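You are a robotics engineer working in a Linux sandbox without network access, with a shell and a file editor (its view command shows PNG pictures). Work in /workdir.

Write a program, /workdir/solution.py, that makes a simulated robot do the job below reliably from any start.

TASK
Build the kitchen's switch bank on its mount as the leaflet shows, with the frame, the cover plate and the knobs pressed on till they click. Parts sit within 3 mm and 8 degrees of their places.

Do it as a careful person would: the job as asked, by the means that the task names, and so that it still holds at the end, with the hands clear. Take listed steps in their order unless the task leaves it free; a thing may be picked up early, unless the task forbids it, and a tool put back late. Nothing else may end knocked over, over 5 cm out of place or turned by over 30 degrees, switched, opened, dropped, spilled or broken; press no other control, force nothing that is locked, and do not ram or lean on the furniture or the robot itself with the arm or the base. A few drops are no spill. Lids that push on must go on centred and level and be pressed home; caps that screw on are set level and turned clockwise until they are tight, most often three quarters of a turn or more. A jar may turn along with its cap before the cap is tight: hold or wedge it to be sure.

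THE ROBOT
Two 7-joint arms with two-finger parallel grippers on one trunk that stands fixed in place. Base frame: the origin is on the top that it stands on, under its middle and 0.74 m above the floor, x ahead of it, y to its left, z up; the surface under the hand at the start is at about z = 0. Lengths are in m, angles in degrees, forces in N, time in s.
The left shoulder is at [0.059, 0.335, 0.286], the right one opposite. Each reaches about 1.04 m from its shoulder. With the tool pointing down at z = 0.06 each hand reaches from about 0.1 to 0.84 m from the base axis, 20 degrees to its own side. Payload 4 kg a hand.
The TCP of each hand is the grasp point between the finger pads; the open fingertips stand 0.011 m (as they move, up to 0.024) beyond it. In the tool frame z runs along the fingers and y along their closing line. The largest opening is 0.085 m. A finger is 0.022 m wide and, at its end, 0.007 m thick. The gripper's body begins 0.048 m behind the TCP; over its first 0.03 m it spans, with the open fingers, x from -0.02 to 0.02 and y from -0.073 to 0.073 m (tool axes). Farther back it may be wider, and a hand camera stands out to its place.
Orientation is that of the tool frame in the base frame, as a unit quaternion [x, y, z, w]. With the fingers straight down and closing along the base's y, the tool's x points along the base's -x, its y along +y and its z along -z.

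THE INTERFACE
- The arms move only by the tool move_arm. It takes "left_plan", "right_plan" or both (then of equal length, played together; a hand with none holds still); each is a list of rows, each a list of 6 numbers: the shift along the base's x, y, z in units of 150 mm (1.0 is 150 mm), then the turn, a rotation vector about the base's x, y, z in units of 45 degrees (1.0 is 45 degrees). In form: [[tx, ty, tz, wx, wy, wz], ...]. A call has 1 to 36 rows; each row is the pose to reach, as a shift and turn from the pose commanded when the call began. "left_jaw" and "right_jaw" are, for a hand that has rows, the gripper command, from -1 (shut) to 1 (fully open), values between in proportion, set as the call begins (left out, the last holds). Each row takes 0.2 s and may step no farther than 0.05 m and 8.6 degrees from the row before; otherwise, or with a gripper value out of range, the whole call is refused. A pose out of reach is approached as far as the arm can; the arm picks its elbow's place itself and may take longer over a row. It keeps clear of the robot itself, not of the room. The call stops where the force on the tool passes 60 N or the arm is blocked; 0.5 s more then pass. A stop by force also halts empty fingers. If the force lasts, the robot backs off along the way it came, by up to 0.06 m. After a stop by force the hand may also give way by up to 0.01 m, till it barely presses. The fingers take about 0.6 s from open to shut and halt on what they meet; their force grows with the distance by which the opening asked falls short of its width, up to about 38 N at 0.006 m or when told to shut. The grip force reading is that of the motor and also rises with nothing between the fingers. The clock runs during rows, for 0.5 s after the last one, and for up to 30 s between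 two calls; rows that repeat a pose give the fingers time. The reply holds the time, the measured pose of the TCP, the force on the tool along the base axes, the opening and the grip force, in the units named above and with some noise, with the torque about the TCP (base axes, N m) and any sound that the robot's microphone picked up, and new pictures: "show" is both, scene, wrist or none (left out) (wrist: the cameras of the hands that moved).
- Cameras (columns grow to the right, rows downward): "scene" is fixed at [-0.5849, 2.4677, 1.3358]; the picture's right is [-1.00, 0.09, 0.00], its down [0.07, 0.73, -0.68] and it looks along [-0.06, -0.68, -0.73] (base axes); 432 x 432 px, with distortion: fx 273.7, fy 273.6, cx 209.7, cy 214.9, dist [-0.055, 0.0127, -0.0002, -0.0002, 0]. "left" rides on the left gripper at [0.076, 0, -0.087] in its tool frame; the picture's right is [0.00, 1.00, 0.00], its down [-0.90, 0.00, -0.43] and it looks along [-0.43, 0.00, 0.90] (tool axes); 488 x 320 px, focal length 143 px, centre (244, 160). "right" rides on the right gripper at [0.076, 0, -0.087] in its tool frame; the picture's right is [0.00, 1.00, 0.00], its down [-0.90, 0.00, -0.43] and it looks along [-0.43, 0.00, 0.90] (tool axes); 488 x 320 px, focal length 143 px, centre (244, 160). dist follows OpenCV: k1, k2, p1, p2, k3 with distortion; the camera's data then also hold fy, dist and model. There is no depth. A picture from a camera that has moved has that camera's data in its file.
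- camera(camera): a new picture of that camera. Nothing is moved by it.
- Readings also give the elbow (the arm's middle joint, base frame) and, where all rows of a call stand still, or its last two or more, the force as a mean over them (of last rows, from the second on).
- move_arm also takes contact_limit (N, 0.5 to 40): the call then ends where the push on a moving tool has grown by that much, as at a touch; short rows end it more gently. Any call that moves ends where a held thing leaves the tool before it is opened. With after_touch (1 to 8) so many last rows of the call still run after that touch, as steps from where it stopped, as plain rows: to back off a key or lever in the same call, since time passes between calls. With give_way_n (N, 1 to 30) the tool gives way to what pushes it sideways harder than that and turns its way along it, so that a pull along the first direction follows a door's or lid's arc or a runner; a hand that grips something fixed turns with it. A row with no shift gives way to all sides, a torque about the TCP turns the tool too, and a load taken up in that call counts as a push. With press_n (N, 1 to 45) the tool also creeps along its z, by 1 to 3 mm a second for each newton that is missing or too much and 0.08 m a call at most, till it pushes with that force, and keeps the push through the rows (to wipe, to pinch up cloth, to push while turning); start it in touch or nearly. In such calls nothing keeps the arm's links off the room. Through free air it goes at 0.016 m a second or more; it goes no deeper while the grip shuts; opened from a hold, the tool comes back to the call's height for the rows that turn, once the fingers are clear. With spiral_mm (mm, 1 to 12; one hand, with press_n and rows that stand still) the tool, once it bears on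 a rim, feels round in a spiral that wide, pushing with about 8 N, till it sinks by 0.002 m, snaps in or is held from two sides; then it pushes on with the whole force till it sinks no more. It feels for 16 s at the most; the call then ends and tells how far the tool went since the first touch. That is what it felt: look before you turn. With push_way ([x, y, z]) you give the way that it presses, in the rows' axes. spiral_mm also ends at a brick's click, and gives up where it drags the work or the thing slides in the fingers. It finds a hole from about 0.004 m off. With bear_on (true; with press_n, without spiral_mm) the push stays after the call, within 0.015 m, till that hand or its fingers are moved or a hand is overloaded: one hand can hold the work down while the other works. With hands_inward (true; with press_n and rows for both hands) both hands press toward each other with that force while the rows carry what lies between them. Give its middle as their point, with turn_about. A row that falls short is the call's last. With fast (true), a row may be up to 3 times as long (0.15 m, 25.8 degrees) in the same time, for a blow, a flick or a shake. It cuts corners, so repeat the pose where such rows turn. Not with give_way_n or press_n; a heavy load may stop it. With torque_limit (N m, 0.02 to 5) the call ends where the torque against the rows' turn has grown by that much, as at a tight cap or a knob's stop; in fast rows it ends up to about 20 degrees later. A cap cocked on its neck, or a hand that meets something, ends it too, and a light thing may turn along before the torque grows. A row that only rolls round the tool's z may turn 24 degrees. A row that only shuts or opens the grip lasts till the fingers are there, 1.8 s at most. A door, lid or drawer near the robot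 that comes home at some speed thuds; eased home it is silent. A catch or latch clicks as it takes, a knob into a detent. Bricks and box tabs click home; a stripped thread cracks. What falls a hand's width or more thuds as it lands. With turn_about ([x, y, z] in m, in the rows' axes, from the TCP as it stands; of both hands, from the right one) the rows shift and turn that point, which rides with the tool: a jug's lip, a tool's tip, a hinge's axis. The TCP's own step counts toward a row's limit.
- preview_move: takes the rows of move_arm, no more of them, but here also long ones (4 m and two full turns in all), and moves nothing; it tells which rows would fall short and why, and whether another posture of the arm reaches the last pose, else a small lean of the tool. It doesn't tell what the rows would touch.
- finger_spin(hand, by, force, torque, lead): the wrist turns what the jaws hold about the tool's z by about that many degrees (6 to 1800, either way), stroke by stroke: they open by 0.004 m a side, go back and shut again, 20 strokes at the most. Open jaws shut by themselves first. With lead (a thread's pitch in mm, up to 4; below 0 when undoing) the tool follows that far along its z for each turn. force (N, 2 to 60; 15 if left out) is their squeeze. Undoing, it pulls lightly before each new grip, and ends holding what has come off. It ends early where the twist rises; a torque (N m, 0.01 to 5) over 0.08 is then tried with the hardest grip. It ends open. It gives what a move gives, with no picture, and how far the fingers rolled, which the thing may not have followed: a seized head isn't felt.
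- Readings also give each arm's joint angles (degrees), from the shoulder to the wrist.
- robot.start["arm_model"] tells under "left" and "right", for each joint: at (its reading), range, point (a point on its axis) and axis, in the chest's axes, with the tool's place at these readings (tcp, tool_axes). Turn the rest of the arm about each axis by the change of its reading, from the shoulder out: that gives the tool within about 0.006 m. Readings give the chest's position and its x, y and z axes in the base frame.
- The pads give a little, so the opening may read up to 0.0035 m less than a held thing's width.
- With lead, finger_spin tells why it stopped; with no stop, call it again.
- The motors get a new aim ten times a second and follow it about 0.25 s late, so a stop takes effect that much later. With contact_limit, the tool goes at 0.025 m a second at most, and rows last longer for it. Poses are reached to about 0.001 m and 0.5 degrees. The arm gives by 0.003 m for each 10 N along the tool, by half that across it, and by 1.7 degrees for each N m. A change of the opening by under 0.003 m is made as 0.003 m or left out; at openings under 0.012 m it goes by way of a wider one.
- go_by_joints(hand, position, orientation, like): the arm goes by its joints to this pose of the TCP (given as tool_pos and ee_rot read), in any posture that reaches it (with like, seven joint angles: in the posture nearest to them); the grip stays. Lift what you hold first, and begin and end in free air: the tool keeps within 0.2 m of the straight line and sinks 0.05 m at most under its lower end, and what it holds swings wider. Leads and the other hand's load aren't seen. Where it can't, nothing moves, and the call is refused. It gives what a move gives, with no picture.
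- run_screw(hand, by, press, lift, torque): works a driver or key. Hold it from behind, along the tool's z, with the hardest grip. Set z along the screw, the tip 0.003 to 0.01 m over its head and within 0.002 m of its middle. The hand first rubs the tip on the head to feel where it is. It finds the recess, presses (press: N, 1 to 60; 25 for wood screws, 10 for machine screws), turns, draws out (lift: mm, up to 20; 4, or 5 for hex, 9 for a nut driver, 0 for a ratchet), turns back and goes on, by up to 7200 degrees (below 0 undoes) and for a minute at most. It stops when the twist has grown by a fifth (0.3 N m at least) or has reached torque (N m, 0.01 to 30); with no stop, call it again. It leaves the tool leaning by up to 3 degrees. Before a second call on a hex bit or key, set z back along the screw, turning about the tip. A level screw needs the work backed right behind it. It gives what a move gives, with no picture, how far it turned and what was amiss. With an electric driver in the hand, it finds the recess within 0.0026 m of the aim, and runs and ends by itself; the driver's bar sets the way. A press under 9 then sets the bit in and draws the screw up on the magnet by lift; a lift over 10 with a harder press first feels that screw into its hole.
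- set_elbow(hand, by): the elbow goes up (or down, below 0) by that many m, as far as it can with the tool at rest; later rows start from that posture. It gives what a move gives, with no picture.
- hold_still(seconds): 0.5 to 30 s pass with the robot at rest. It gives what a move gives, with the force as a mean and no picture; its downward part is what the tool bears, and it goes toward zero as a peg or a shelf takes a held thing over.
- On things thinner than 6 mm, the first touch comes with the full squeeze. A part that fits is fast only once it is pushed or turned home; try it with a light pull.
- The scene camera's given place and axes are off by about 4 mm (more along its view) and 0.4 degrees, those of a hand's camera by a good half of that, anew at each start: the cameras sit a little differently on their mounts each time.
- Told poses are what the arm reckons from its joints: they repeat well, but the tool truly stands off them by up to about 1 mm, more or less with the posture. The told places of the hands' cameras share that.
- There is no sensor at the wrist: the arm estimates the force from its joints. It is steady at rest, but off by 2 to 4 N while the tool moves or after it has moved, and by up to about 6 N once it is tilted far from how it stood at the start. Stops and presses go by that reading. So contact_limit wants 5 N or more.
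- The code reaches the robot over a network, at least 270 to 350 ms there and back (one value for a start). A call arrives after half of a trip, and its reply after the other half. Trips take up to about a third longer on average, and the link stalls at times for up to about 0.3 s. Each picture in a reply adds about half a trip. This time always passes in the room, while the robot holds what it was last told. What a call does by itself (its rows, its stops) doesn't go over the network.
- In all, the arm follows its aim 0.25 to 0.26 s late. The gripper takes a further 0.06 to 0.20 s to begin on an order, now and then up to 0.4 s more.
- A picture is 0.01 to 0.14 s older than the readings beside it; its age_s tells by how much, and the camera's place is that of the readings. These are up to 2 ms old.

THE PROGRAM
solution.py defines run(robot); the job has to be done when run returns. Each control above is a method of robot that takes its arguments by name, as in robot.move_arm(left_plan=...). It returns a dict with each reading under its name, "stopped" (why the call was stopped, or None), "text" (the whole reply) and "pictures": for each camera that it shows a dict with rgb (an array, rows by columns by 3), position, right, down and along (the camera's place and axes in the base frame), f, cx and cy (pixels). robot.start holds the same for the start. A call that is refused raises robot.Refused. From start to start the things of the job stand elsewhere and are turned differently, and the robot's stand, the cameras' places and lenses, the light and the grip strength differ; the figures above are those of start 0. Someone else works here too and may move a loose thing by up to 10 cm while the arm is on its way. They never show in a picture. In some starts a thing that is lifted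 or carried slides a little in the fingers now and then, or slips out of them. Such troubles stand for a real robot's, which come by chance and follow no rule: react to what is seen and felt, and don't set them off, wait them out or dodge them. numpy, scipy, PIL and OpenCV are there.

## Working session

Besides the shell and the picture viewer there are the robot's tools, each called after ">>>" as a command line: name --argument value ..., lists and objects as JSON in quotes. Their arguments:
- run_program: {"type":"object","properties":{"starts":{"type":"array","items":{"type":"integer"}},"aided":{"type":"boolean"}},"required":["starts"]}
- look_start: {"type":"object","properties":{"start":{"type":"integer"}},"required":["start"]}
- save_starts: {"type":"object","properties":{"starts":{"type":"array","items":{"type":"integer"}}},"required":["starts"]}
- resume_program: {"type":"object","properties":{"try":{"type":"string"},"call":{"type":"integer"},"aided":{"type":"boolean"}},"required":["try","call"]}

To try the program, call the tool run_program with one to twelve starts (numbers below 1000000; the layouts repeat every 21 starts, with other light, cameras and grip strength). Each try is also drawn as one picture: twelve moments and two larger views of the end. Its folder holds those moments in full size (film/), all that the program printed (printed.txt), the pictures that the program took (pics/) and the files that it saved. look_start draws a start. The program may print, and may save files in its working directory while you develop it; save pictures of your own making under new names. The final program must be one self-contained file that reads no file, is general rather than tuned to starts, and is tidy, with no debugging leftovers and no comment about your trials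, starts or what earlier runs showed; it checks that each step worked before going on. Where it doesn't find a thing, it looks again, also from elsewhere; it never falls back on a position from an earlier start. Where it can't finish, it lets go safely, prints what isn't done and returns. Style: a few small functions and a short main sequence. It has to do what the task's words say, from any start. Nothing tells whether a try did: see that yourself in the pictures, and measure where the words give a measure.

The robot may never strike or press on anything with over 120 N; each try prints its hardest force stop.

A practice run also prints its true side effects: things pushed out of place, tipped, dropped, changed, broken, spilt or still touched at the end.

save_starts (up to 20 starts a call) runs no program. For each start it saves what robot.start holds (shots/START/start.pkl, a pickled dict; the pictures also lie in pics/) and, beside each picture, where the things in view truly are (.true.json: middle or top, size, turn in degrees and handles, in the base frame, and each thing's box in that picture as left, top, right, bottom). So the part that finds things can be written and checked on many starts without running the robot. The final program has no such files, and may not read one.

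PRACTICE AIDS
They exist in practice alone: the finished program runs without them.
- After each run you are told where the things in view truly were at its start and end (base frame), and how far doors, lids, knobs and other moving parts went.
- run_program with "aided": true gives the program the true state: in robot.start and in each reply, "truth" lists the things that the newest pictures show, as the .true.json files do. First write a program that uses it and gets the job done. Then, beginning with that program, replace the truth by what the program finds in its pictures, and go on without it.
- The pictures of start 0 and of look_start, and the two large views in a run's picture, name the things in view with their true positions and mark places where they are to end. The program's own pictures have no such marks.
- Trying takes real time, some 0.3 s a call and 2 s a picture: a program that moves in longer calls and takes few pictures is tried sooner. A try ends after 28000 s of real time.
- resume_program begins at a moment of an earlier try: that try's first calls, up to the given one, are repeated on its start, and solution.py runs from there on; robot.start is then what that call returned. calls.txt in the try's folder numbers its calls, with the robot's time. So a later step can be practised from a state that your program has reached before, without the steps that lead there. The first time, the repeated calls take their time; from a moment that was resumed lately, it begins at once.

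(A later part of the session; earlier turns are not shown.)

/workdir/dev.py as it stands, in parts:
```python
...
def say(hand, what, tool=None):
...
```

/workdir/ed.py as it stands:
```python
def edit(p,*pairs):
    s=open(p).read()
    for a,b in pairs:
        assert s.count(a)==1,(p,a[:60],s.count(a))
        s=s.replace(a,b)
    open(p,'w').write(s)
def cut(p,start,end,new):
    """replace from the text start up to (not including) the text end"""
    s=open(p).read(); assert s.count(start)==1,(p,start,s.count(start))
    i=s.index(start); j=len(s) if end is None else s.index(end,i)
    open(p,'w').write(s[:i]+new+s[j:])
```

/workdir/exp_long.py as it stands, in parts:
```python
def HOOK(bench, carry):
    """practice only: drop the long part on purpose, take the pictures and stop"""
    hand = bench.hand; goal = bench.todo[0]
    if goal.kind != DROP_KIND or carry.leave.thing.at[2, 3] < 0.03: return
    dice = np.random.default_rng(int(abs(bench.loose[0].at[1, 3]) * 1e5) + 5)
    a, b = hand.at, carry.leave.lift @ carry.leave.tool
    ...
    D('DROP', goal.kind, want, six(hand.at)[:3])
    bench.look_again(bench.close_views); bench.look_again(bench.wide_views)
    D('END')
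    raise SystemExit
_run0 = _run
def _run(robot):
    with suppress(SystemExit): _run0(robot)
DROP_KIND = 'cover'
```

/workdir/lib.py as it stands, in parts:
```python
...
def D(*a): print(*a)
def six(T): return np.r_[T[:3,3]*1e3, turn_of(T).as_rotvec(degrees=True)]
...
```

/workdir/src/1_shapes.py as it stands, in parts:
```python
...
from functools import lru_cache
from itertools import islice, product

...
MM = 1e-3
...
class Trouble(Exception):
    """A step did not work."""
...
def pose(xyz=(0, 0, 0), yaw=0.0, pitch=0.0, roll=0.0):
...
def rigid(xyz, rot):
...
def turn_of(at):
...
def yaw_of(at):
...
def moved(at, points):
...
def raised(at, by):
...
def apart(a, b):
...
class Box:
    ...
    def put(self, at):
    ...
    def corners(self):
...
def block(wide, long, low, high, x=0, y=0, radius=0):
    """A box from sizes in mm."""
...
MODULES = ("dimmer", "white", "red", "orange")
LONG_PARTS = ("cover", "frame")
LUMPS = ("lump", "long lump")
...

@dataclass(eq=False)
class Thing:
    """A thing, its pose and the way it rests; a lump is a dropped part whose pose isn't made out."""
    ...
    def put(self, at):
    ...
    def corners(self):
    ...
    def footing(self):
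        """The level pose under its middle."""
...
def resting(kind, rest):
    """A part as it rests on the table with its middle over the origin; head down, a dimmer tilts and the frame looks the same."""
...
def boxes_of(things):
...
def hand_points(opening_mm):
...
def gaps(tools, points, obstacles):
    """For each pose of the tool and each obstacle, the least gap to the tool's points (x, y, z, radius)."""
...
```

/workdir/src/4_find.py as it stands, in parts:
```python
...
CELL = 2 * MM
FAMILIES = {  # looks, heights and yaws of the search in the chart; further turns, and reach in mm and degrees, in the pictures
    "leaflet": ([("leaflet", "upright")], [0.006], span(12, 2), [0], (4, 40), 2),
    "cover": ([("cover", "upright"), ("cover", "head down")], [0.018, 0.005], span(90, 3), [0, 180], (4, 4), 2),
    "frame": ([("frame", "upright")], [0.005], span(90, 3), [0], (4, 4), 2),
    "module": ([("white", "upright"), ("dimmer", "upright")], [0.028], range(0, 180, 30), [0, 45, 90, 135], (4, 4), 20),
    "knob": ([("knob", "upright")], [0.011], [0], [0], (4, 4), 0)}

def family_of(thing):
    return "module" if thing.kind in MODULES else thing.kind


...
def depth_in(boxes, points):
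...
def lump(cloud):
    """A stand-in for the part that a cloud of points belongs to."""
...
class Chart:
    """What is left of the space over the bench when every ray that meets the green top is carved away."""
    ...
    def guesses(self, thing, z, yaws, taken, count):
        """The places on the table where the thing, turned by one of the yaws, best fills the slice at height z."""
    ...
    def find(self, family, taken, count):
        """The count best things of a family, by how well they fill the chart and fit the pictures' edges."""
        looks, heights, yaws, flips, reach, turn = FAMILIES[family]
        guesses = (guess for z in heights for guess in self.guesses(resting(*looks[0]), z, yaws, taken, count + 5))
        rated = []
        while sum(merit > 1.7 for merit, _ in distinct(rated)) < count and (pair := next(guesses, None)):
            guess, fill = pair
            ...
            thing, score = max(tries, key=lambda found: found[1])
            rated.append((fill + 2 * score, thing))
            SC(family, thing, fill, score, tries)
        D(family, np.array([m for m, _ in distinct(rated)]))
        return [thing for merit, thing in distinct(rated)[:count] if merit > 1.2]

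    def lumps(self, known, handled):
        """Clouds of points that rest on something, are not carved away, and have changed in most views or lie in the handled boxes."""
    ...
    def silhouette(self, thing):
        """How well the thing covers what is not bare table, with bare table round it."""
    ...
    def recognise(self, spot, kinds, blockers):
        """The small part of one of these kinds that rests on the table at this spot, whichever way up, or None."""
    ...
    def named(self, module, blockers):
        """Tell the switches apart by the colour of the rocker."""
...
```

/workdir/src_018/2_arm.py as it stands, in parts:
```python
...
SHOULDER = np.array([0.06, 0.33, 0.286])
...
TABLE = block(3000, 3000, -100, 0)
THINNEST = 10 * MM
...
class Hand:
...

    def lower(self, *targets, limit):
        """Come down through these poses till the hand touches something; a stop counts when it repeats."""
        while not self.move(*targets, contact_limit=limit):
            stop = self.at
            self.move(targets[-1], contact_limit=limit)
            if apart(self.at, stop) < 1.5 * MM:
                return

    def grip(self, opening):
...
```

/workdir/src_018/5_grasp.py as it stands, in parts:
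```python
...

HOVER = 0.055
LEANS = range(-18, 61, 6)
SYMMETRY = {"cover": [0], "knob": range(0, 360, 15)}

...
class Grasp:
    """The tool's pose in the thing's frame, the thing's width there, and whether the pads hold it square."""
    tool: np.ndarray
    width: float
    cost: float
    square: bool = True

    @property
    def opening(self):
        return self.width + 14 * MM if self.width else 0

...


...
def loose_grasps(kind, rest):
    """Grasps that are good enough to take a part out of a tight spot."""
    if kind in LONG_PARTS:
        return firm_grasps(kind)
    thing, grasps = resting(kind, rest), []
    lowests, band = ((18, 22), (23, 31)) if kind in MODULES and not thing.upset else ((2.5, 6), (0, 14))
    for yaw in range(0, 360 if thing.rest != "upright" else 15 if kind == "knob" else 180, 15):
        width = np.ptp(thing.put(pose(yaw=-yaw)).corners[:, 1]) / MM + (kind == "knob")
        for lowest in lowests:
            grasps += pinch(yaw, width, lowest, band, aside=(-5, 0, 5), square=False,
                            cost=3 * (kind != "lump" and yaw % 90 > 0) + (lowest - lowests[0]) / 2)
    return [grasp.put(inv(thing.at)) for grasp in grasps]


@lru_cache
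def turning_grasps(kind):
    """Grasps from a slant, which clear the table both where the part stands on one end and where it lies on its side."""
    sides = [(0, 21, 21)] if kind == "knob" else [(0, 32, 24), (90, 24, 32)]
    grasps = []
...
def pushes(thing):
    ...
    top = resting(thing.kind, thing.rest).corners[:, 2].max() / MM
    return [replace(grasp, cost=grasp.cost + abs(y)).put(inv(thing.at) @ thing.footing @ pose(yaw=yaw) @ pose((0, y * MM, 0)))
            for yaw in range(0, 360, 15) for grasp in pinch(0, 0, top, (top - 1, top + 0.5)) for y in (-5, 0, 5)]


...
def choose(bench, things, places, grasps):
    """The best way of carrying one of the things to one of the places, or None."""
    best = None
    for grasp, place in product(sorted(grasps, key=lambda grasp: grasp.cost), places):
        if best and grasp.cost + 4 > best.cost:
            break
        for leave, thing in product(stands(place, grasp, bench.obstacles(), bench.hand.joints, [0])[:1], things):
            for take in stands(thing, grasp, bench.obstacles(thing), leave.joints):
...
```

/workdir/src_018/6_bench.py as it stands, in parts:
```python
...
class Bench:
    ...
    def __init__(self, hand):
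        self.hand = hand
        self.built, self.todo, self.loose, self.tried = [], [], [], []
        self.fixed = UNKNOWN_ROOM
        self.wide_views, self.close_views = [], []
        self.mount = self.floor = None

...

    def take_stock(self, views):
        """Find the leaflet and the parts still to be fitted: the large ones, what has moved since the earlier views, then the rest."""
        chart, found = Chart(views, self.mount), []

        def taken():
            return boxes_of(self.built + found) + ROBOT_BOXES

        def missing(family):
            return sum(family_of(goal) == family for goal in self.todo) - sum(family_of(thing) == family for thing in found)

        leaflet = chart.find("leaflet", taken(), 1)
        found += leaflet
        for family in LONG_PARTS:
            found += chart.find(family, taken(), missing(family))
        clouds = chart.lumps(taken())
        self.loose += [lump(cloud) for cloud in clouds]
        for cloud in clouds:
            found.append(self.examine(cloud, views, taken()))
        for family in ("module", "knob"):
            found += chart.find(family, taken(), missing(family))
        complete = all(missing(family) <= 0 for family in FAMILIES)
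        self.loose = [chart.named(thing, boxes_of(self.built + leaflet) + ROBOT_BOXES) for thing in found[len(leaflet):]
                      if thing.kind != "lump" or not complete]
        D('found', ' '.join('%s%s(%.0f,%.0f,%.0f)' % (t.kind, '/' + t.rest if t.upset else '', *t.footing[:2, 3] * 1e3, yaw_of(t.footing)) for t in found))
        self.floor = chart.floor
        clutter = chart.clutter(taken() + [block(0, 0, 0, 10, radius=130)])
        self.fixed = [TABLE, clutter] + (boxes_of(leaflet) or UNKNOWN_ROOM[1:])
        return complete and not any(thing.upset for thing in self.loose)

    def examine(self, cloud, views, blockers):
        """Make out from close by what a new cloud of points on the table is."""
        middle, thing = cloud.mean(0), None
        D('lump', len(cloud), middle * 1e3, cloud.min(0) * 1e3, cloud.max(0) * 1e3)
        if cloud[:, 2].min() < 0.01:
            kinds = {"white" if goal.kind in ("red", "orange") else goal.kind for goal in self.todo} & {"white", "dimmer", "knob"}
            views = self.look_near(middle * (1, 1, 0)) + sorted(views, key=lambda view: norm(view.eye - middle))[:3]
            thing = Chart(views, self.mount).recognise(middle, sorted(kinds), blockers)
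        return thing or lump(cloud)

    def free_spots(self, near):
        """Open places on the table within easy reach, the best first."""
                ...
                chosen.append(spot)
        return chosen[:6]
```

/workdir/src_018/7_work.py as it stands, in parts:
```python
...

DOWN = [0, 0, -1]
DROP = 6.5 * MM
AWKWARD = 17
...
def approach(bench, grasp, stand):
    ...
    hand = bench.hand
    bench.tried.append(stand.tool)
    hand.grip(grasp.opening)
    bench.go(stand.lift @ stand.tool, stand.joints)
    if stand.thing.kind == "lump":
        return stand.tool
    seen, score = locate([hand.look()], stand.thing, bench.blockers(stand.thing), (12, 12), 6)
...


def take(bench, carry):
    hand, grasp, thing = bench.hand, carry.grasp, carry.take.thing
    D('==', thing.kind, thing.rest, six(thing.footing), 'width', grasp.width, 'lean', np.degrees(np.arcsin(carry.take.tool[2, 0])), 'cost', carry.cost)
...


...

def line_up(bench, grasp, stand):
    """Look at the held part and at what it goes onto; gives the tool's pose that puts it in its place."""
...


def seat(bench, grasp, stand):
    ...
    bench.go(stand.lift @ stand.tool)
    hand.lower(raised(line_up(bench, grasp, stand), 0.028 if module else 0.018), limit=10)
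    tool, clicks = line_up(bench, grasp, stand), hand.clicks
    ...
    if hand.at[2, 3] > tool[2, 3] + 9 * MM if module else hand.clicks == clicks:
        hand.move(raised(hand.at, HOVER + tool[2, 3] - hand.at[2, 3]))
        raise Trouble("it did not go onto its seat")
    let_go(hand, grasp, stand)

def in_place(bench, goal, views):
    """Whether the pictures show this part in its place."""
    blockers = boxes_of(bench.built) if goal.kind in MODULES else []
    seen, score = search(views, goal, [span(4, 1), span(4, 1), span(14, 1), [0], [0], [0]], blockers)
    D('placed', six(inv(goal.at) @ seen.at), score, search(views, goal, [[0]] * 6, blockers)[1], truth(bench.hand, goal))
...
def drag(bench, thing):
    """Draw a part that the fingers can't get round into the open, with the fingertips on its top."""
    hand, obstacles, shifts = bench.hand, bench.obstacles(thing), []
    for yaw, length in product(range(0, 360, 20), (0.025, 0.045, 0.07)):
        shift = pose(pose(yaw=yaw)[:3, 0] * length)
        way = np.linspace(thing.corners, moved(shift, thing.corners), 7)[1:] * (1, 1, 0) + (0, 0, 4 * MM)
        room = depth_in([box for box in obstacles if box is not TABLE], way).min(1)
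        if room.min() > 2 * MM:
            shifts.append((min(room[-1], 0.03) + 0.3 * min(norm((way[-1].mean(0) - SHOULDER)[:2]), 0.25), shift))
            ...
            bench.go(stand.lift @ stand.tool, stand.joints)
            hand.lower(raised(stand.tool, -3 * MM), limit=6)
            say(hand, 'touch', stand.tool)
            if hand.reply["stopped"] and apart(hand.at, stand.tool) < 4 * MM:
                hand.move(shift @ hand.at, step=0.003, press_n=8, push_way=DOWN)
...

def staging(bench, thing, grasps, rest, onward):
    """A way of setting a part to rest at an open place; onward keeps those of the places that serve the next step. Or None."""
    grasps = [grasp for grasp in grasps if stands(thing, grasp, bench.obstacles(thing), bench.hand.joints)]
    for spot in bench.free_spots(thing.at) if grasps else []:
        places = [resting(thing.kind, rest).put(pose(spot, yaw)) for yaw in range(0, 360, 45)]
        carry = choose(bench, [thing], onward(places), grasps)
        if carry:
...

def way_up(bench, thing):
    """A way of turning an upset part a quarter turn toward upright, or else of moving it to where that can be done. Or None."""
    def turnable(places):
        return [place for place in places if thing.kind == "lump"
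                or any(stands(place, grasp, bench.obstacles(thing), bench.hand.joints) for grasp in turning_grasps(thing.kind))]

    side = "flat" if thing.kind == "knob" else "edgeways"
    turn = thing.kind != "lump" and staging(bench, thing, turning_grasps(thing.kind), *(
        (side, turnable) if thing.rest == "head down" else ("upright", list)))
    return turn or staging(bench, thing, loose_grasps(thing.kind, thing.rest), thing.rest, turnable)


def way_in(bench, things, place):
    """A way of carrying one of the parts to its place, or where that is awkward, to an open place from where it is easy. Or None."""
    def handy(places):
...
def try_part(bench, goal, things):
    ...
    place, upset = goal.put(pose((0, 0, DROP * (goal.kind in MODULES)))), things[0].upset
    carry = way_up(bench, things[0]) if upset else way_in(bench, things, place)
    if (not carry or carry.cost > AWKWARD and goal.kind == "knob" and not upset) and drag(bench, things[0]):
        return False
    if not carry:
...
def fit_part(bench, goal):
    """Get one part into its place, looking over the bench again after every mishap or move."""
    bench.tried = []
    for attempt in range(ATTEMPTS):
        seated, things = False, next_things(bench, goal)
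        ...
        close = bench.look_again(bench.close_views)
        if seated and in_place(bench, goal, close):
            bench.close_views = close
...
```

```bash
cd /workdir; python - <<'E'
from ed import *
p='src/4_find.py'
cut(p,'FAMILIES = {','def family_of','''FAMILIES = {  # looks; heights and yaws of the search in the chart; further turns and reach (mm, degrees) in the pictures; least merit
    "leaflet": ([("leaflet", "upright")], [0.006], span(12, 2), [0], (4, 40), 2, 1.2),
    "cover": ([("cover", "upright"), ("cover", "head down")], [0.018, 0.005], span(90, 3), [0, 180], (4, 4), 2, 1.6),
    "frame": ([("frame", "upright")], [0.005], span(90, 3), [0], (4, 4), 2, 1.3),
    "module": ([("white", "upright"), ("dimmer", "upright")], [0.028], range(0, 180, 30), [0, 45, 90, 135], (4, 4), 20, 1.3),
    "knob": ([("knob", "upright")], [0.011], [0], [0], (4, 4), 0, 1.25)}


''')
edit(p,('flips, reach, turn = FAMILIES[family]','flips, reach, turn, least = FAMILIES[family]'),
('sum(merit > 1.7 for','sum(merit > least + 0.5 for'),
('rated.append((fill + 2 * score, thing))','rated.append((fill + 2 * score + self.silhouette(thing), thing))'),
('if merit > 1.2]','if merit > least]'))

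p='src/5_grasp.py'
edit(p,('''    """The tool's pose in the thing's frame, the thing's width there, and whether the pads hold it square."""
''','''    """The tool's pose in the thing's frame, the thing's width there, whether the pads hold it square, and how much wider they open."""
'''),
('''    square: bool = True
''','''    square: bool = True
    play: float = 14 * MM
'''),
('return self.width + 14 * MM if self.width else 0','return self.width + self.play'),
('''    if kind in LONG_PARTS:
        return firm_grasps(kind)
    thing, grasps = resting(kind, rest), []
    lowests, band = ((18, 22), (23, 31)) if kind in MODULES and not thing.upset else ((2.5, 6), (0, 14))
    for yaw in range(0, 360 if thing.rest != "upright" else 15 if kind == "knob" else 180, 15):
        width = np.ptp(thing.put(pose(yaw=-yaw)).corners[:, 1]) / MM + (kind == "knob")
        for lowest in lowests:
            grasps += pinch(yaw, width, lowest, band, aside=(-5, 0, 5), square=False,
                            cost=3 * (kind != "lump" and yaw % 90 > 0) + (lowest - lowests[0]) / 2)
    return [grasp.put(inv(thing.at)) for grasp in grasps]
''','''    thing, grasps = resting(kind, rest), []
    if kind in LUMPS:
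        yaws, width, play, aside = ([90], 52, 32 * MM, span(60, 30)) if thing.long else (range(0, 180, 15), 36, 20 * MM, [0])
        grasps = [replace(grasp, play=play, cost=grasp.cost / 6 + 2 * lowest) for yaw, lowest in product(yaws, np.arange(2.5, 27, 3))
                  for grasp in pinch(yaw, width, lowest, (0, lowest + 10), aside=aside, square=False)]
    elif thing.long:
        grasps = [replace(grasp, square=not thing.upset) for grasp in firm_grasps(kind)]
    else:
        lowests, band = ((18, 22), (23, 31)) if kind in MODULES and not thing.upset else ((2.5, 6), (0, 14))
        for yaw, lowest in product(range(0, 360 if thing.upset else 15 if kind == "knob" else 180, 15), lowests):
            width = np.ptp(thing.put(pose(yaw=-yaw)).corners[:, 1]) / MM + (kind == "knob")
            grasps += pinch(yaw, width, lowest, band, aside=(-5, 0, 5), square=False, cost=3 * (yaw % 90 > 0) + (lowest - lowests[0]) / 2)
    return [grasp.put(inv(thing.at)) for grasp in grasps]
'''),
('replace(grasp, cost=grasp.cost + abs(y))','replace(grasp, cost=grasp.cost + abs(y), play=0)'),
('''    best = None
    for grasp, place in''','''    best, round_places = None, bench.obstacles(things[0] if len(things) == 1 else None)
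    for grasp, place in'''),
('stands(place, grasp, bench.obstacles(), bench.hand.joints, [0])[:1]','stands(place, grasp, round_places, bench.hand.joints, [0])[:1]'),
('''@dataclass(eq=False)
class Carry:''','''def swings(thing, obstacles, near):
    """Ways of turning a long part end over end in its place, the best first: grasp, stand, and the tool's further poses.

    The hand lifts one end till the part hangs past the upright, stands the other end on the table and lowers the part round that.
    """
    wide, long, high = np.ptp(resting(thing.kind, "upright").corners, axis=0)
    between_pads, found = pose((long / 2 - 0.022, 0, high / 2)), []
    for yaw, lean in product((90, -90), (54, 42)):
        grasp, = pinch(0, wide / MM, 1.5, (0, high / MM), [lean], [between_pads[0, 3] / MM], square=False)
        place, tools = thing.footing @ pose(yaw=yaw), []
        for angle in (15, 35, 55, 75, 95, 115, 130, 145, 160, 177):
            far_end = (long * (min(angle / 115, 1) - 0.5), 0, high / 2 * abs(np.cos(np.radians(angle))) + 0.01 * (angle < 115))
            part = place @ pose(far_end, pitch=-angle) @ pose((long / 2, 0, -high / 2))
            tools.append(part @ between_pads @ pose(pitch=(160 - lean) * max(0, angle - 115) / 62) @ inv(between_pads) @ grasp.tool)
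        grasp = grasp.put(inv(thing.at) @ place)
        for stand in stands(thing, grasp, obstacles, near, [0], [0]):
            chain = list(accumulate(tools, lambda last, tool: posture_for(tool, last[0], 1 / 10) if last[1] < np.inf else last,
                                    initial=(stand.joints, stand.cost)))
            D('swing', yaw, lean, np.array([cost for _, cost in chain]), gaps(tools, hand_points(round(wide / MM)), obstacles).min(1) * 1e3)
            if max(cost for _, cost in chain[1:]) < 25 and gaps(tools, hand_points(round(wide / MM)), obstacles).min() > 2 * MM:
                found.append((sum(cost for _, cost in chain), grasp, stand, tools))
    return [way[1:] for way in sorted(found, key=lambda way: way[0])]


@dataclass(eq=False)
class Carry:'''))
edit('src/1_shapes.py',('from itertools import islice, product','from itertools import accumulate, islice, product'))

p='src/6_bench.py'
edit(p,('''        self.built, self.todo, self.loose, self.tried = [], [], [], []
        self.fixed = UNKNOWN_ROOM
''','''        self.built, self.todo, self.loose = [], [], []
        self.tried, self.handled, self.frame_rest = [], [], "upright"
        self.fixed, self.foreign = UNKNOWN_ROOM, None
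'''))
cut(p,'    def take_stock',None,'''    def take_stock(self, views):
        """Find the leaflet and the parts still to be fitted: the large ones, what has changed, the upright ones, then any others.

        Tells whether all of them stand upright on the table.
        """
        chart, found = Chart(views, self.mount), []

        def taken():
            return boxes_of(self.built + found) + ROBOT_BOXES

        def missing(family):
            return sum(family_of(goal) == family for goal in self.todo) - sum(family_of(thing) == family for thing in found)

        leaflet = chart.find("leaflet", taken(), 1)
        found += leaflet
        found += chart.find("cover", taken(), missing("cover"))
        found += [replace(frame, rest=self.frame_rest) for frame in chart.find("frame", taken(), missing("frame"))]
        clouds = chart.lumps(taken(), boxes_of(self.handled))
        self.loose += map(lump, clouds)
        for cloud in clouds:
            D('lump', len(cloud), cloud.mean(0) * 1e3, cloud.min(0) * 1e3, cloud.max(0) * 1e3)
            small = not lump(cloud).long and cloud[:, 2].min() < 0.017
            found.append(small and self.examine(cloud.mean(0), views, taken()) or lump(cloud))
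        for family in ("module", "knob"):
            found += chart.find(family, taken(), missing(family))
        for family, like in (("module", resting("white", "flat")), ("knob", resting("knob", "upright"))):
            for guess, _ in chart.guesses(like, 0.011, range(0, 180, 45), taken() + [self.foreign], 2) if self.foreign else ():
                found += filter(None, [missing(family) > 0 and self.examine(guess.footing[:3, 3], views, taken())])
        complete = all(missing(family) <= 0 for family in FAMILIES)
        self.loose = [chart.named(thing, boxes_of(self.built + leaflet) + ROBOT_BOXES) for thing in found[len(leaflet):]
                      if thing.kind not in LUMPS or not complete]
        D('found', ' '.join('%s%s(%.0f,%.0f,%.0f)' % (t.kind, '/' + t.rest if t.upset else '', *t.footing[:2, 3] * 1e3, yaw_of(t.footing)) for t in found))
        self.floor = chart.floor
        clutter = chart.clutter(taken() + [block(0, 0, 0, 10, radius=130)])
        self.fixed, self.foreign = [TABLE, clutter] + (boxes_of(leaflet) or UNKNOWN_ROOM[1:]), clutter if complete else self.foreign
        return complete and not any(thing.upset for thing in self.loose)

    def examine(self, spot, views, blockers):
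        """Make out from close by which small part lies on the table at this spot, or None."""
        D('examine', spot * 1e3)
        kinds = {"white" if goal.kind in ("red", "orange") else goal.kind for goal in self.todo} & {"white", "dimmer", "knob"}
        views = self.look_near(spot * (1, 1, 0)) + sorted(views, key=lambda view: norm(view.eye - spot))[:3]
        return Chart(views, self.mount).recognise(spot, sorted(kinds), blockers)

    def free_spots(self, thing):
        """Level poses where the table has room for this thing within easy reach, the best first."""
        step, yaws, spine = (6, range(0, 180, 15), span(110, 36)) if thing.long else (12, [0], np.zeros(1))
        spots = np.array([pose(spot, yaw) for yaw in yaws for spot in [(0, 0, 0)]])[:, None].repeat(self.floor[::step, ::step, 0].size, 1)
        spots[..., :3, 3] = self.floor[::step, ::step].reshape(-1, 3)
        spots = spots.reshape(-1, 4, 4)
        obstacles = [box for box in self.obstacles(thing if thing.long else None) if box is not TABLE]
        room = depth_in(obstacles, moved(spots, (np.outer(spine, (0, 1, 0)) + (0, 0, 4)) * MM)).min(1)
        cost = (norm(spots[:, :3, 3] - thing.at[:3, 3], axis=1) + 2 * np.abs(norm(spots[:, :2, 3] - SHOULDER[:2], axis=1) - 0.33)
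                - 5 * room.clip(0, 0.07))
        chosen = []
        for spot in spots[np.argsort(cost)][room[np.argsort(cost)] > 0.04]:
            if all(apart(spot, other) > 0.06 for other in chosen):
                chosen.append(spot)
        return chosen[:6]
''')
edit(p,('''        spots = np.array([pose(spot, yaw) for yaw in yaws for spot in [(0, 0, 0)]])[:, None].repeat(self.floor[::step, ::step, 0].size, 1)
        spots[..., :3, 3] = self.floor[::step, ::step].reshape(-1, 3)
        spots = spots.reshape(-1, 4, 4)
''','''        spots = np.vstack([rigid(self.floor[::step, ::step].reshape(-1, 3), turn_of(pose(yaw=yaw))) for yaw in yaws])
'''),
('''    def free_spots(self, thing):
        """Level poses where the table has room for this thing within easy reach, the best first."""
''','''    def free_places(self, thing, rest):
        """Up to six spots with room for this thing, near it and within easy reach; for each, the ways it could rest there."""
'''),
('''        return chosen[:6]
''','''        return [[resting(thing.kind, rest).put(spot @ pose(yaw=yaw)) for yaw in range(0, 360, 180 if thing.long else 45)] for spot in chosen[:6]]
'''))

p='src/2_arm.py'
edit(p,('''    def lower(self, *targets, limit):
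        """Come down through these poses till the hand touches something; a stop counts when it repeats."""
        while not self.move(*targets, contact_limit=limit):
            stop = self.at
            self.move(targets[-1], contact_limit=limit)
            if apart(self.at, stop) < 1.5 * MM:
                return
''','''    def feel(self, *targets, limit):
        """Go through these poses till the hand meets a force, which counts when it repeats; tells whether the hand arrived."""
        stop = None
        while not self.move(*targets, contact_limit=limit) and (stop is None or apart(self.at, stop) > 1.5 * MM):
            stop, targets = self.at, targets[-1:]
        return apart(self.at, targets[-1]) < 3 * MM
'''))

p='src/7_work.py'
edit(p,('DOWN = [0, 0, -1]\n',''),
('''    bench.tried.append(stand.tool)
    hand.grip(grasp.opening)''','''    bench.tried.append(stand.tool)
    bench.handled.append(stand.thing)
    hand.grip(grasp.opening)'''),
('if stand.thing.kind == "lump":\n        return stand.tool','if stand.thing.kind in LUMPS:\n        return stand.tool'))
cut(p,'def take(bench','def line_up','''def take(bench, grasp, stand):
    """Grip a loose thing, see how it sits in the fingers, and lift it."""
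    hand, thing = bench.hand, stand.thing
    D('==', thing.kind, thing.rest, six(thing.footing), 'width', grasp.width, 'lean', np.degrees(np.arcsin(stand.tool[2, 0])), 'cost', stand.cost)
    tool = approach(bench, grasp, stand)
    try:
        arrived = hand.feel(stand.lift @ tool, tool, limit=8)
        say(hand, 'down', tool)
        if not arrived:
            raise Trouble("the fingers did not get round it")
        hand.grip(0)
        say(hand, 'shut', tool)
        if hand.opening < THINNEST or grasp.square and abs(hand.opening - grasp.width) > 3 * MM:
            raise Trouble("the fingers did not get hold of it")
        held = replace(thing, at=hand.at @ pose((inv(hand.at) @ tool)[:3, 3] * (1, 0, 1)) @ inv(grasp.tool))
        if grasp.square:
            held, share = refit([hand.look()], held, (2, 0.2, 0.05, 0.05, 0.05, 0.1), bench.blockers(thing),
                                pivot=pose(hand.at[:3, 3], yaw_of(hand.at)))
            D('held0', six(grasp.tool @ inv(hand.at) @ held.at), share)
            if share < 0.5 and thing.long:
                raise Trouble("it sits wrongly in the fingers")
        load = held.put(inv(hand.at))
        if not hand.feel(raised(tool, 0.01), limit=8):
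            raise Trouble("it is stuck")
    except Trouble:
        let_go(hand, grasp, stand)
        raise
    bench.loose.remove(thing)
    hand.load = load
    hand.move(stand.lift @ tool)
    hand.check_load()


def let_go(hand, grasp, stand):
    hand.grip(grasp.opening)
    hand.load = None
    hand.move(stand.lift @ hand.aim)


def set_down(bench, grasp, stand):
    bench.go(stand.lift @ stand.tool)
    bench.hand.feel(raised(stand.tool, -0.025 if stand.thing.kind in LUMPS else -1 * MM), limit=6)
    say(bench.hand, 'set down', stand.tool)
    let_go(bench.hand, grasp, stand)


def put_aside(bench, carry):
    """Lay a held small part on an open place, and a long one where it came from."""
    thing = carry.take.thing
    places = [] if thing.long or not bench.hand.load else sum(bench.free_places(thing, thing.rest)[:3], [])
    options = [stand for place in places for stand in stands(place, carry.grasp, bench.obstacles(), bench.hand.joints, [0])]
    for stand in sorted(options, key=lambda stand: stand.cost)[:3] + [carry.take]:
        with suppress(Trouble):
            if bench.hand.load:
                set_down(bench, carry.grasp, stand)


''')
edit(p,('hand.lower(raised(line_up','hand.feel(raised(line_up'),
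('''        hand.move(raised(hand.at, HOVER + tool[2, 3] - hand.at[2, 3]))
''','''        if stand.thing.kind == "frame" and hand.at[2, 3] < tool[2, 3] + 1 * MM:
            bench.frame_rest = "head down"
        hand.move(raised(hand.at, HOVER + tool[2, 3] - hand.at[2, 3]))
'''),
('''    """Whether the pictures show this part in its place."""
    blockers = boxes_of(bench.built) if goal.kind in MODULES else []
''','''    """Whether the pictures show this module in its place."""
    blockers = boxes_of(bench.built)
'''),
('''    hand, obstacles, shifts = bench.hand, bench.obstacles(thing), []
''','''    hand, obstacles, shifts, slack = bench.hand, bench.obstacles(thing), [], 0.015 if thing.kind in LUMPS else 0.003
'''),
('''moved(shift, thing.corners), 7)[1:] * (1, 1, 0)''','''moved(shift, thing.corners), 7) * (1, 1, 0)'''),
('if room.min() > 2 * MM:','if room[1:].min() > min(room[0], 2 * MM) and room[-1] > 2 * MM:'),
('''            bench.tried.append(stand.tool)
            hand.grip(0)''','''            bench.tried.append(stand.tool)
            bench.handled.append(thing)
            hand.grip(0)'''),
('hand.lower(raised(stand.tool, -3 * MM), limit=6)','hand.feel(raised(stand.tool, -slack), limit=6)'),
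('apart(hand.at, stand.tool) < 4 * MM:','apart(hand.at, stand.tool) < slack + 1 * MM:'),
('''def staging(''','''def turn_over(bench, grasp, stand, tools):
    """Swing a long part end over end."""
    take(bench, grasp, stand)
    for tool in tools:
        arrived = bench.hand.feel(tool, limit=20)
        say(bench.hand, 'swing', tool)
        if not arrived:
            break
    let_go(bench.hand, grasp, stand)
    bench.frame_rest = "upright"


def staging('''),
('''    for spot in bench.free_spots(thing.at) if grasps else []:
        places = [resting(thing.kind, rest).put(pose(spot, yaw)) for yaw in range(0, 360, 45)]
''','''    for places in bench.free_places(thing, rest) if grasps else []:
'''))
cut(p,'def way_up','def way_in','''def way_up(bench, thing):
    """A way of turning an upset small part a quarter turn toward upright, or else of moving a part to where it can be turned. Or None."""
    obstacles, near = bench.obstacles(thing), bench.hand.joints

    def turnable(places):
        return [place for place in places if thing.kind in LUMPS or (
            swings(place, obstacles, near) if thing.long else any(stands(place, grasp, obstacles, near) for grasp in turning_grasps(thing.kind)))]

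    step = (("flat" if thing.kind == "knob" else "edgeways"), turnable) if thing.rest == "head down" else ("upright", list)
    turn = thing.kind in (*MODULES, "knob") and staging(bench, thing, turning_grasps(thing.kind), *step)
    return turn or staging(bench, thing, loose_grasps(thing.kind, thing.rest), thing.rest, turnable)


''')
edit(p,('''    carry = way_up(bench, things[0]) if upset''','''    for swing in swings(things[0], bench.obstacles(things[0]), bench.hand.joints) if upset and things[0].kind in LONG_PARTS else ():
        if bench.bad_luck(swing[1]) < 20:
            turn_over(bench, *swing)
            return False
    carry = way_up(bench, things[0]) if upset'''),
('    take(bench, carry)\n','    take(bench, carry.grasp, carry.take)\n'),
('    bench.tried = []\n','    bench.tried, bench.handled = [], []\n'),
('if seated and in_place(bench, goal, close):','if seated and (goal.kind not in MODULES or in_place(bench, goal, close)):'))
E
grep -n "lower(\|free_spots\|DOWN" src/*.py | cut -c1-140; cat > t_sw.py <<'E'
from t_long import *
from types import SimpleNamespace as N
lib.D=lambda *a: print(*a) if a[0] in('found','swing','stage','clouds') else None
def bench_of(run):
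    kind,views,mount,built,T,old=case(run)
    b=Bench(N(joints=views[-1].joints)); b.mount=mount; b.built=built; b.todo=leaflet_plan(mount)[len(built)-1:]; b.handled=[old]
    b.examine=lambda *a: None
    if T['tilt']==180 and kind=='frame': b.frame_rest='head down'
    b.take_stock(views); return b
for run in sys.argv[1:]:
    print('=====',run); b=bench_of(run); t=next_things(b,b.todo[0])[0]; t0=time.time()
    if t.upset:
        sw=t.kind in LONG_PARTS and swings(t,b.obstacles(t),b.hand.joints)
        if not sw:
            c=way_up(b,t); print(t.kind,six(t.at),'way_up',c and (c.cost,six(c.take.tool)[:3],moved(c.take.tool,hand_points(52)[:,:3])[:,2].min()))
    print('time',time.time()-t0)
E
OMP_NUM_THREADS=1 python t_sw.py 017_start13 017_start17 017_start19 016_start4 016_start1 016_start5 016_start9 016_start0 015_start6 2>&1 | cut -c1-230 | tail -70
```

```text
src/1_shapes.py:19:DOWN = (0, 0, -1)
src/1_shapes.py:158:        "upset cover": Shape(np.vstack([prism(oblong(57, 253), 0, 21)] + [mark(hole, 18.5, DOWN) for hole in cover_holes
src/7_work.py:111:        hand.move(hand.at, rest=10, press_n=10, push_way=DOWN, spiral_mm=4)
src/7_work.py:115:            hand.move(hand.at, rest=10, press_n=force, push_way=DOWN)
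src/7_work.py:156:                hand.move(shift @ hand.at, step=0.003, press_n=8, push_way=DOWN)
===== 017_start13
clouds [(4512, 328, 537, 29), (72, 304, 421, 12), (36, 328, 400, 38), (32, 321, 473, 53), (16, 307, 461, 9), (16, 333, 425, 36), (8, 319, 453, 57)]
found leaflet(479,490,0) cover/head down(326,493,178) long lump/upright(328,495,-0) lump/upright(304,421,0) knob(235,316,0) knob(294,239,0) knob(57,452,0) knob(426,242,0)
swing -90 54 [6.28 2.34 2.9  2.91 5.53 5.89 7.33 1.43 1.32 1.71 2.78] [47.68 50.   50.   50.   50.   50.   50.   50.   44.52  9.06]
swing -90 42 [5.32 2.15 2.8  4.15 5.59 6.61 7.47 1.87 1.61 1.9  2.93] [48.58 50.   50.   50.   50.   50.   50.   50.   46.29 11.86]
time 0.11833024024963379
===== 017_start17
clouds [(9526, 354, 396, 49), (24, 382, 373, 10), (8, 397, 390, 65)]
found leaflet(529,340,0) long lump/upright(368,387,58) knob(287,164,0) knob(202,147,0) knob(101,172,0) knob(269,66,0)
stage upright [383.15 395.72   0.     0.     0.     0.  ] lean 6.000000000000001
long lump [367.92 387.45   6.68   9.46   5.23  57.72] way_up (np.float64(8.806917710840374), array([370.59, 385.77,  30.84]), np.float64(0.009267762495087345))
time 13.567410230636597
===== 017_start19
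clouds [(12066, 264, 452, 67)]
found leaflet(515,497,-0) long lump/upright(264,448,-179) knob(306,251,0) knob(262,188,0) knob(364,223,0) knob(417,115,0)
stage upright [383.6  411.79   0.     0.     0.     0.  ] lean 42.0
long lump [ 264.28  447.79   34.63    0.01   -1.14 -179.22] way_up (np.float64(22.10549282037247), array([264.19, 454.56,  62.86]), np.float64(0.040120215008717444))
time 9.762993335723877
===== 016_start4
clouds [(16, 291, 423, 13), (16, 327, 543, 13), (12, 291, 469, 13), (8, 291, 403, 13), (8, 291, 455, 13), (8, 291, 527, 13), (8, 295, 551, 13), (8, 327, 523, 13)]
found leaflet(452,462,-3) cover(390,464,-3) frame/head down(311,441,0) white(386,708,-105) orange(441,743,11) red(307,691,53) dimmer(106,699,172) white(241,756,22) dimmer(105,631,129) dimmer(200,676,57) dimmer(16,572,104) knob(140
swing 90 54 [9.88 2.42 2.98 2.95 6.   6.23 7.88 1.45 1.31 1.7  2.83] [35.3  50.   50.   50.   50.   50.   50.   50.   34.29  7.02]
swing 90 42 [11.47  2.22  2.86  4.32  5.86  7.08  7.43  1.9   1.64  1.93  3.  ] [35.71 50.   50.   50.   50.   50.   50.   50.   34.64  8.32]
swing -90 54 [9.88 2.42 2.98 2.95 6.   6.23 7.88 1.45 1.31 1.7  2.83] [35.3  50.   50.   50.   50.   50.   50.   50.   34.29  7.02]
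swing -90 42 [11.47  2.22  2.86  4.32  5.86  7.08  7.43  1.9   1.64  1.93  3.  ] [35.71 50.   50.   50.   50.   50.   50.   50.   34.64  8.32]
stage head down [309.46 509.37   0.     0.     0.     0.  ] lean 17.999999999999996
frame [310.68 441.26  -0.     0.    -0.     0.24] way_up (np.float64(8.710385735777134), array([312.67, 441.27,  24.11]), np.float64(0.0009345348374511751))
time 2.242175340652466
===== 016_start1
clouds []
found leaflet(471,326,1) cover(411,289,-174) frame/head down(307,392,2) red(389,553,96) white(290,587,98) dimmer(327,636,-1) dimmer(228,610,129) dimmer(165,587,56) orange(89,530,133) dimmer(354,698,83) white(138,443,-17) knob(84,2
swing 90 42 [8.84 2.24 2.72 5.59 5.08 7.04 6.09 1.34 1.31 1.75 2.83] [43.7  50.   50.   50.   50.   50.   50.   50.   42.87  8.32]
swing -90 54 [12.5   2.15  3.03  6.84  5.44  3.83  3.16  0.86  1.07  1.52  2.36] [43.41 50.   50.   50.   50.   50.   50.   50.   42.56  7.02]
swing -90 42 [9.43 2.27 4.96 5.78 4.58 3.24 3.65 1.16 1.29 1.85 3.04] [43.74 50.   50.   50.   50.   50.   50.   50.   42.84  8.32]
swing 90 54 [12.5   2.15  3.03  6.84  5.44  3.83  3.16  0.86  1.07  1.52  2.36] [43.41 50.   50.   50.   50.   50.   50.   50.   42.56  7.02]
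swing 90 42 [9.43 2.27 4.96 5.78 4.58 3.24 3.65 1.16 1.29 1.85 3.04] [43.74 50.   50.   50.   50.   50.   50.   50.   42.84  8.32]
swing -90 42 [8.84 2.24 2.72 5.59 5.08 7.04 6.09 1.34 1.31 1.75 2.83] [43.7  50.   50.   50.   50.   50.   50.   50.   42.87  8.32]
stage head down [321.9  398.85   0.     0.     0.     0.  ] lean 12.000000000000009
frame [307.33 392.04  -0.     0.     0.     1.84] way_up (np.float64(9.011227662387562), array([309.15, 392.1 ,  23.55]), np.float64(0.0009172753954069905))
time 2.2716832160949707
===== 016_start5
clouds [(1047, 315, 414, 41), (54, 330, 389, 6), (32, 330, 436, 5), (28, 330, 487, 6), (22, 667, 732, 8), (20, 330, 298, 5), (16, 651, 728, 20), (12, 330, 350, 5)]
found leaflet(511,453,2) cover(442,381,-3) long lump/upright(315,398,180) lump/upright(330,389,0) lump/upright(330,436,0) lump/upright(330,487,0) red(263,636,114) orange(344,574,89) white(153,310,94) dimmer(443,559,23) dimmer(424,
stage upright [359.86 217.84   0.     0.     0.     0.  ] lean -6.000000000000016
long lump [314.69 397.84  11.22   0.01   1.99 179.57] way_up (np.float64(70.68045179130263), array([314.47, 367.68,  60.24]), np.float64(0.038603593917789086))
time 8.874812602996826
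===== 016_start9
clouds [(7033, 280, 338, 63), (16, 245, 263, 45)]
found leaflet(524,302,-1) cover(466,347,1) long lump/upright(280,335,179) white(230,591,41) red(537,563,47) orange(318,520,41) white(387,535,19) dimmer(419,589,163) dimmer(138,260,134) dimmer(126,604,141) dimmer(110,413,89) knob(1
stage upright [370.86 336.69   0.     0.     0.     0.  ] lean 24.000000000000004
long lump [280.27 334.69  32.89  -0.    -0.72 179.27] way_up (np.float64(22.484047993271687), array([280.32, 338.8 ,  64.9 ]), np.float64(0.041437043348694885))
time 10.430998086929321
===== 016_start0
clouds [(10470, 261, 346, 62)]
found leaflet(511,354,-2) cover(447,337,-0) long lump/upright(261,348,-179) red(428,617,91) white(388,499,66) dimmer(307,534,-0) orange(550,612,148) dimmer(307,587,63) dimmer(451,556,30) white(175,331,113) dimmer(101,471,28) knob(
stage upright [359.4  324.09   0.     0.     0.     0.  ] lean 24.000000000000004
long lump [ 260.7   348.09   32.94    0.     -0.62 -179.4 ] way_up (np.float64(60.23061821133864), array([260.65, 352.8 ,  82.89]), np.float64(0.05940181769453624))
time 14.488527297973633
===== 015_start6
clouds [(4561, 304, 568, 54), (16, 315, 537, 85), (16, 322, 515, 82), (14, 317, 597, 83), (12, 313, 563, 19)]
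found leaflet(527,541,1) cover(464,460,-2) long lump/upright(305,539,2) white(188,713,57) white(395,755,86) orange(461,623,-15) dimmer(324,790,89) red(71,598,43) dimmer(386,700,138) dimmer(435,834,69) knob(269,330,0) knob(308,278,
stage upright [370.71 477.36   0.     0.     0.     0.  ] lean 6.000000000000001
long lump [304.95 539.48  14.5   -1.05  -0.02   1.71] way_up (np.float64(57.274422068805585), array([304.88, 541.6 ,  62.8 ]), np.float64(0.04080767588992186))
time 7.1773293018341064
```

```bash
cd /workdir; python - <<'E'
from ed import *
p='src/5_grasp.py'
edit(p,('HOVER = 0.055\n','HOVER = 0.055\nPLAY = 14 * MM\n'),
('''    """The tool's pose in the thing's frame, the thing's width there, whether the pads hold it square, and how much wider they open."""''',
 '''    """The tool's pose in the thing's frame, the thing's width there, whether the pads hold it square, and their play as they come down."""'''),
('play: float = 14 * MM','play: float = PLAY'),
('stands(place, grasp, round_places, bench.hand.joints, [0])[:1]','stands(place, replace(grasp, play=PLAY), round_places, bench.hand.joints, [0])[:1]'))
p='src/6_bench.py'
edit(p,('''        clouds = chart.lumps(taken(), boxes_of(self.handled))
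''','''        clouds = [cloud for cloud in chart.lumps(taken(), boxes_of(self.handled)) if not lump(cloud).long or any(map(missing, LONG_PARTS))]
'''))
p='src/7_work.py'
edit(p,('''    hand.grip(grasp.opening)
    hand.load = None''','''    hand.grip(max(grasp.width + PLAY, hand.opening + 4 * MM))
    hand.load = None'''),
('''    grasps = [grasp for grasp in grasps if stands(thing, grasp, bench.obstacles(thing), bench.hand.joints)]
    for places in bench.free_places(thing, rest) if grasps else []:
        carry = choose(bench, [thing], onward(places), grasps)
''','''    costs = {grasp: grasp.cost + stand.cost + bench.bad_luck(stand)
             for grasp in grasps for stand in stands(thing, grasp, bench.obstacles(thing), bench.hand.joints)[:1]}
    for worse, places in product((12, np.inf), map(onward, bench.free_places(thing, rest)) if costs else ()):
        carry = choose(bench, [thing], places, [grasp for grasp, cost in costs.items() if cost < min(costs.values()) + worse])
'''),
('''    if (not carry or carry.cost > AWKWARD and goal.kind == "knob" and not upset) and drag(bench, things[0]):
''','''    doubtful = not carry or (bench.tries_at(things[0]) % 3 == 2 if upset else goal.kind == "knob" and carry.cost > AWKWARD)
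    if doubtful and drag(bench, things[0]):
'''))
E
python - <<'E'
import re
s=open('/workdir/src/7_work.py').read()
i=s.index('def staging'); print(s[i:i+1100])
E
```

```text
def staging(bench, thing, grasps, rest, onward):
    """A way of setting a part to rest at an open place; onward keeps those of the places that serve the next step. Or None."""
    costs = {grasp: grasp.cost + stand.cost + bench.bad_luck(stand)
             for grasp in grasps for stand in stands(thing, grasp, bench.obstacles(thing), bench.hand.joints)[:1]}
    for worse, places in product((12, np.inf), map(onward, bench.free_places(thing, rest)) if costs else ()):
        carry = choose(bench, [thing], places, [grasp for grasp, cost in costs.items() if cost < min(costs.values()) + worse])
        if carry:
            D('stage', rest, six(carry.leave.thing.footing), 'lean', np.degrees(np.arcsin(carry.leave.tool[2, 0])))
            return carry
    return None


def way_up(bench, thing):
    """A way of turning an upset small part a quarter turn toward upright, or else of moving a part to where it can be turned. Or None."""
    obstacles, near = bench.obstacles(thing), bench.hand.joints

    def turnable(places):
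        return [place for place in places if thing.kind in LUMPS or (
```

```bash
cd /workdir; python - <<'E'
from ed import *
edit('src/7_work.py',('product((12, np.inf), map(onward, bench.free_places(thing, rest)) if costs else ())','product((12, np.inf), bench.free_places(thing, rest) if costs else ())'),
('choose(bench, [thing], places, [grasp for','choose(bench, [thing], onward(places), [grasp for'))
s=open('exp_long.py').read()
s=s.replace('''    hand = bench.hand; goal = bench.todo[0]
''','''    hand = bench.hand; goal = bench.todo[0]
    if _dropped: return
''').replace('''    bench.look_again(bench.close_views); bench.look_again(bench.wide_views)
    D('END')
    raise SystemExit
''','''    _dropped.append(1)
    raise Trouble('dropped for practice')
_dropped = []
ATTEMPTS = 9
_fit_part = fit_part
def fit_part(bench, goal):
    _fit_part(bench, goal)
    if goal.kind == DROP_KIND: D('END', 'fitted'); print('fitted', goal.kind); raise SystemExit
''').replace("DROP_KIND = 'cover'","DROP_KIND = 'frame'")
open('exp_long2.py','w').write(s)
E
./mk.sh exp_long2.py
```

```text
(no output)
```

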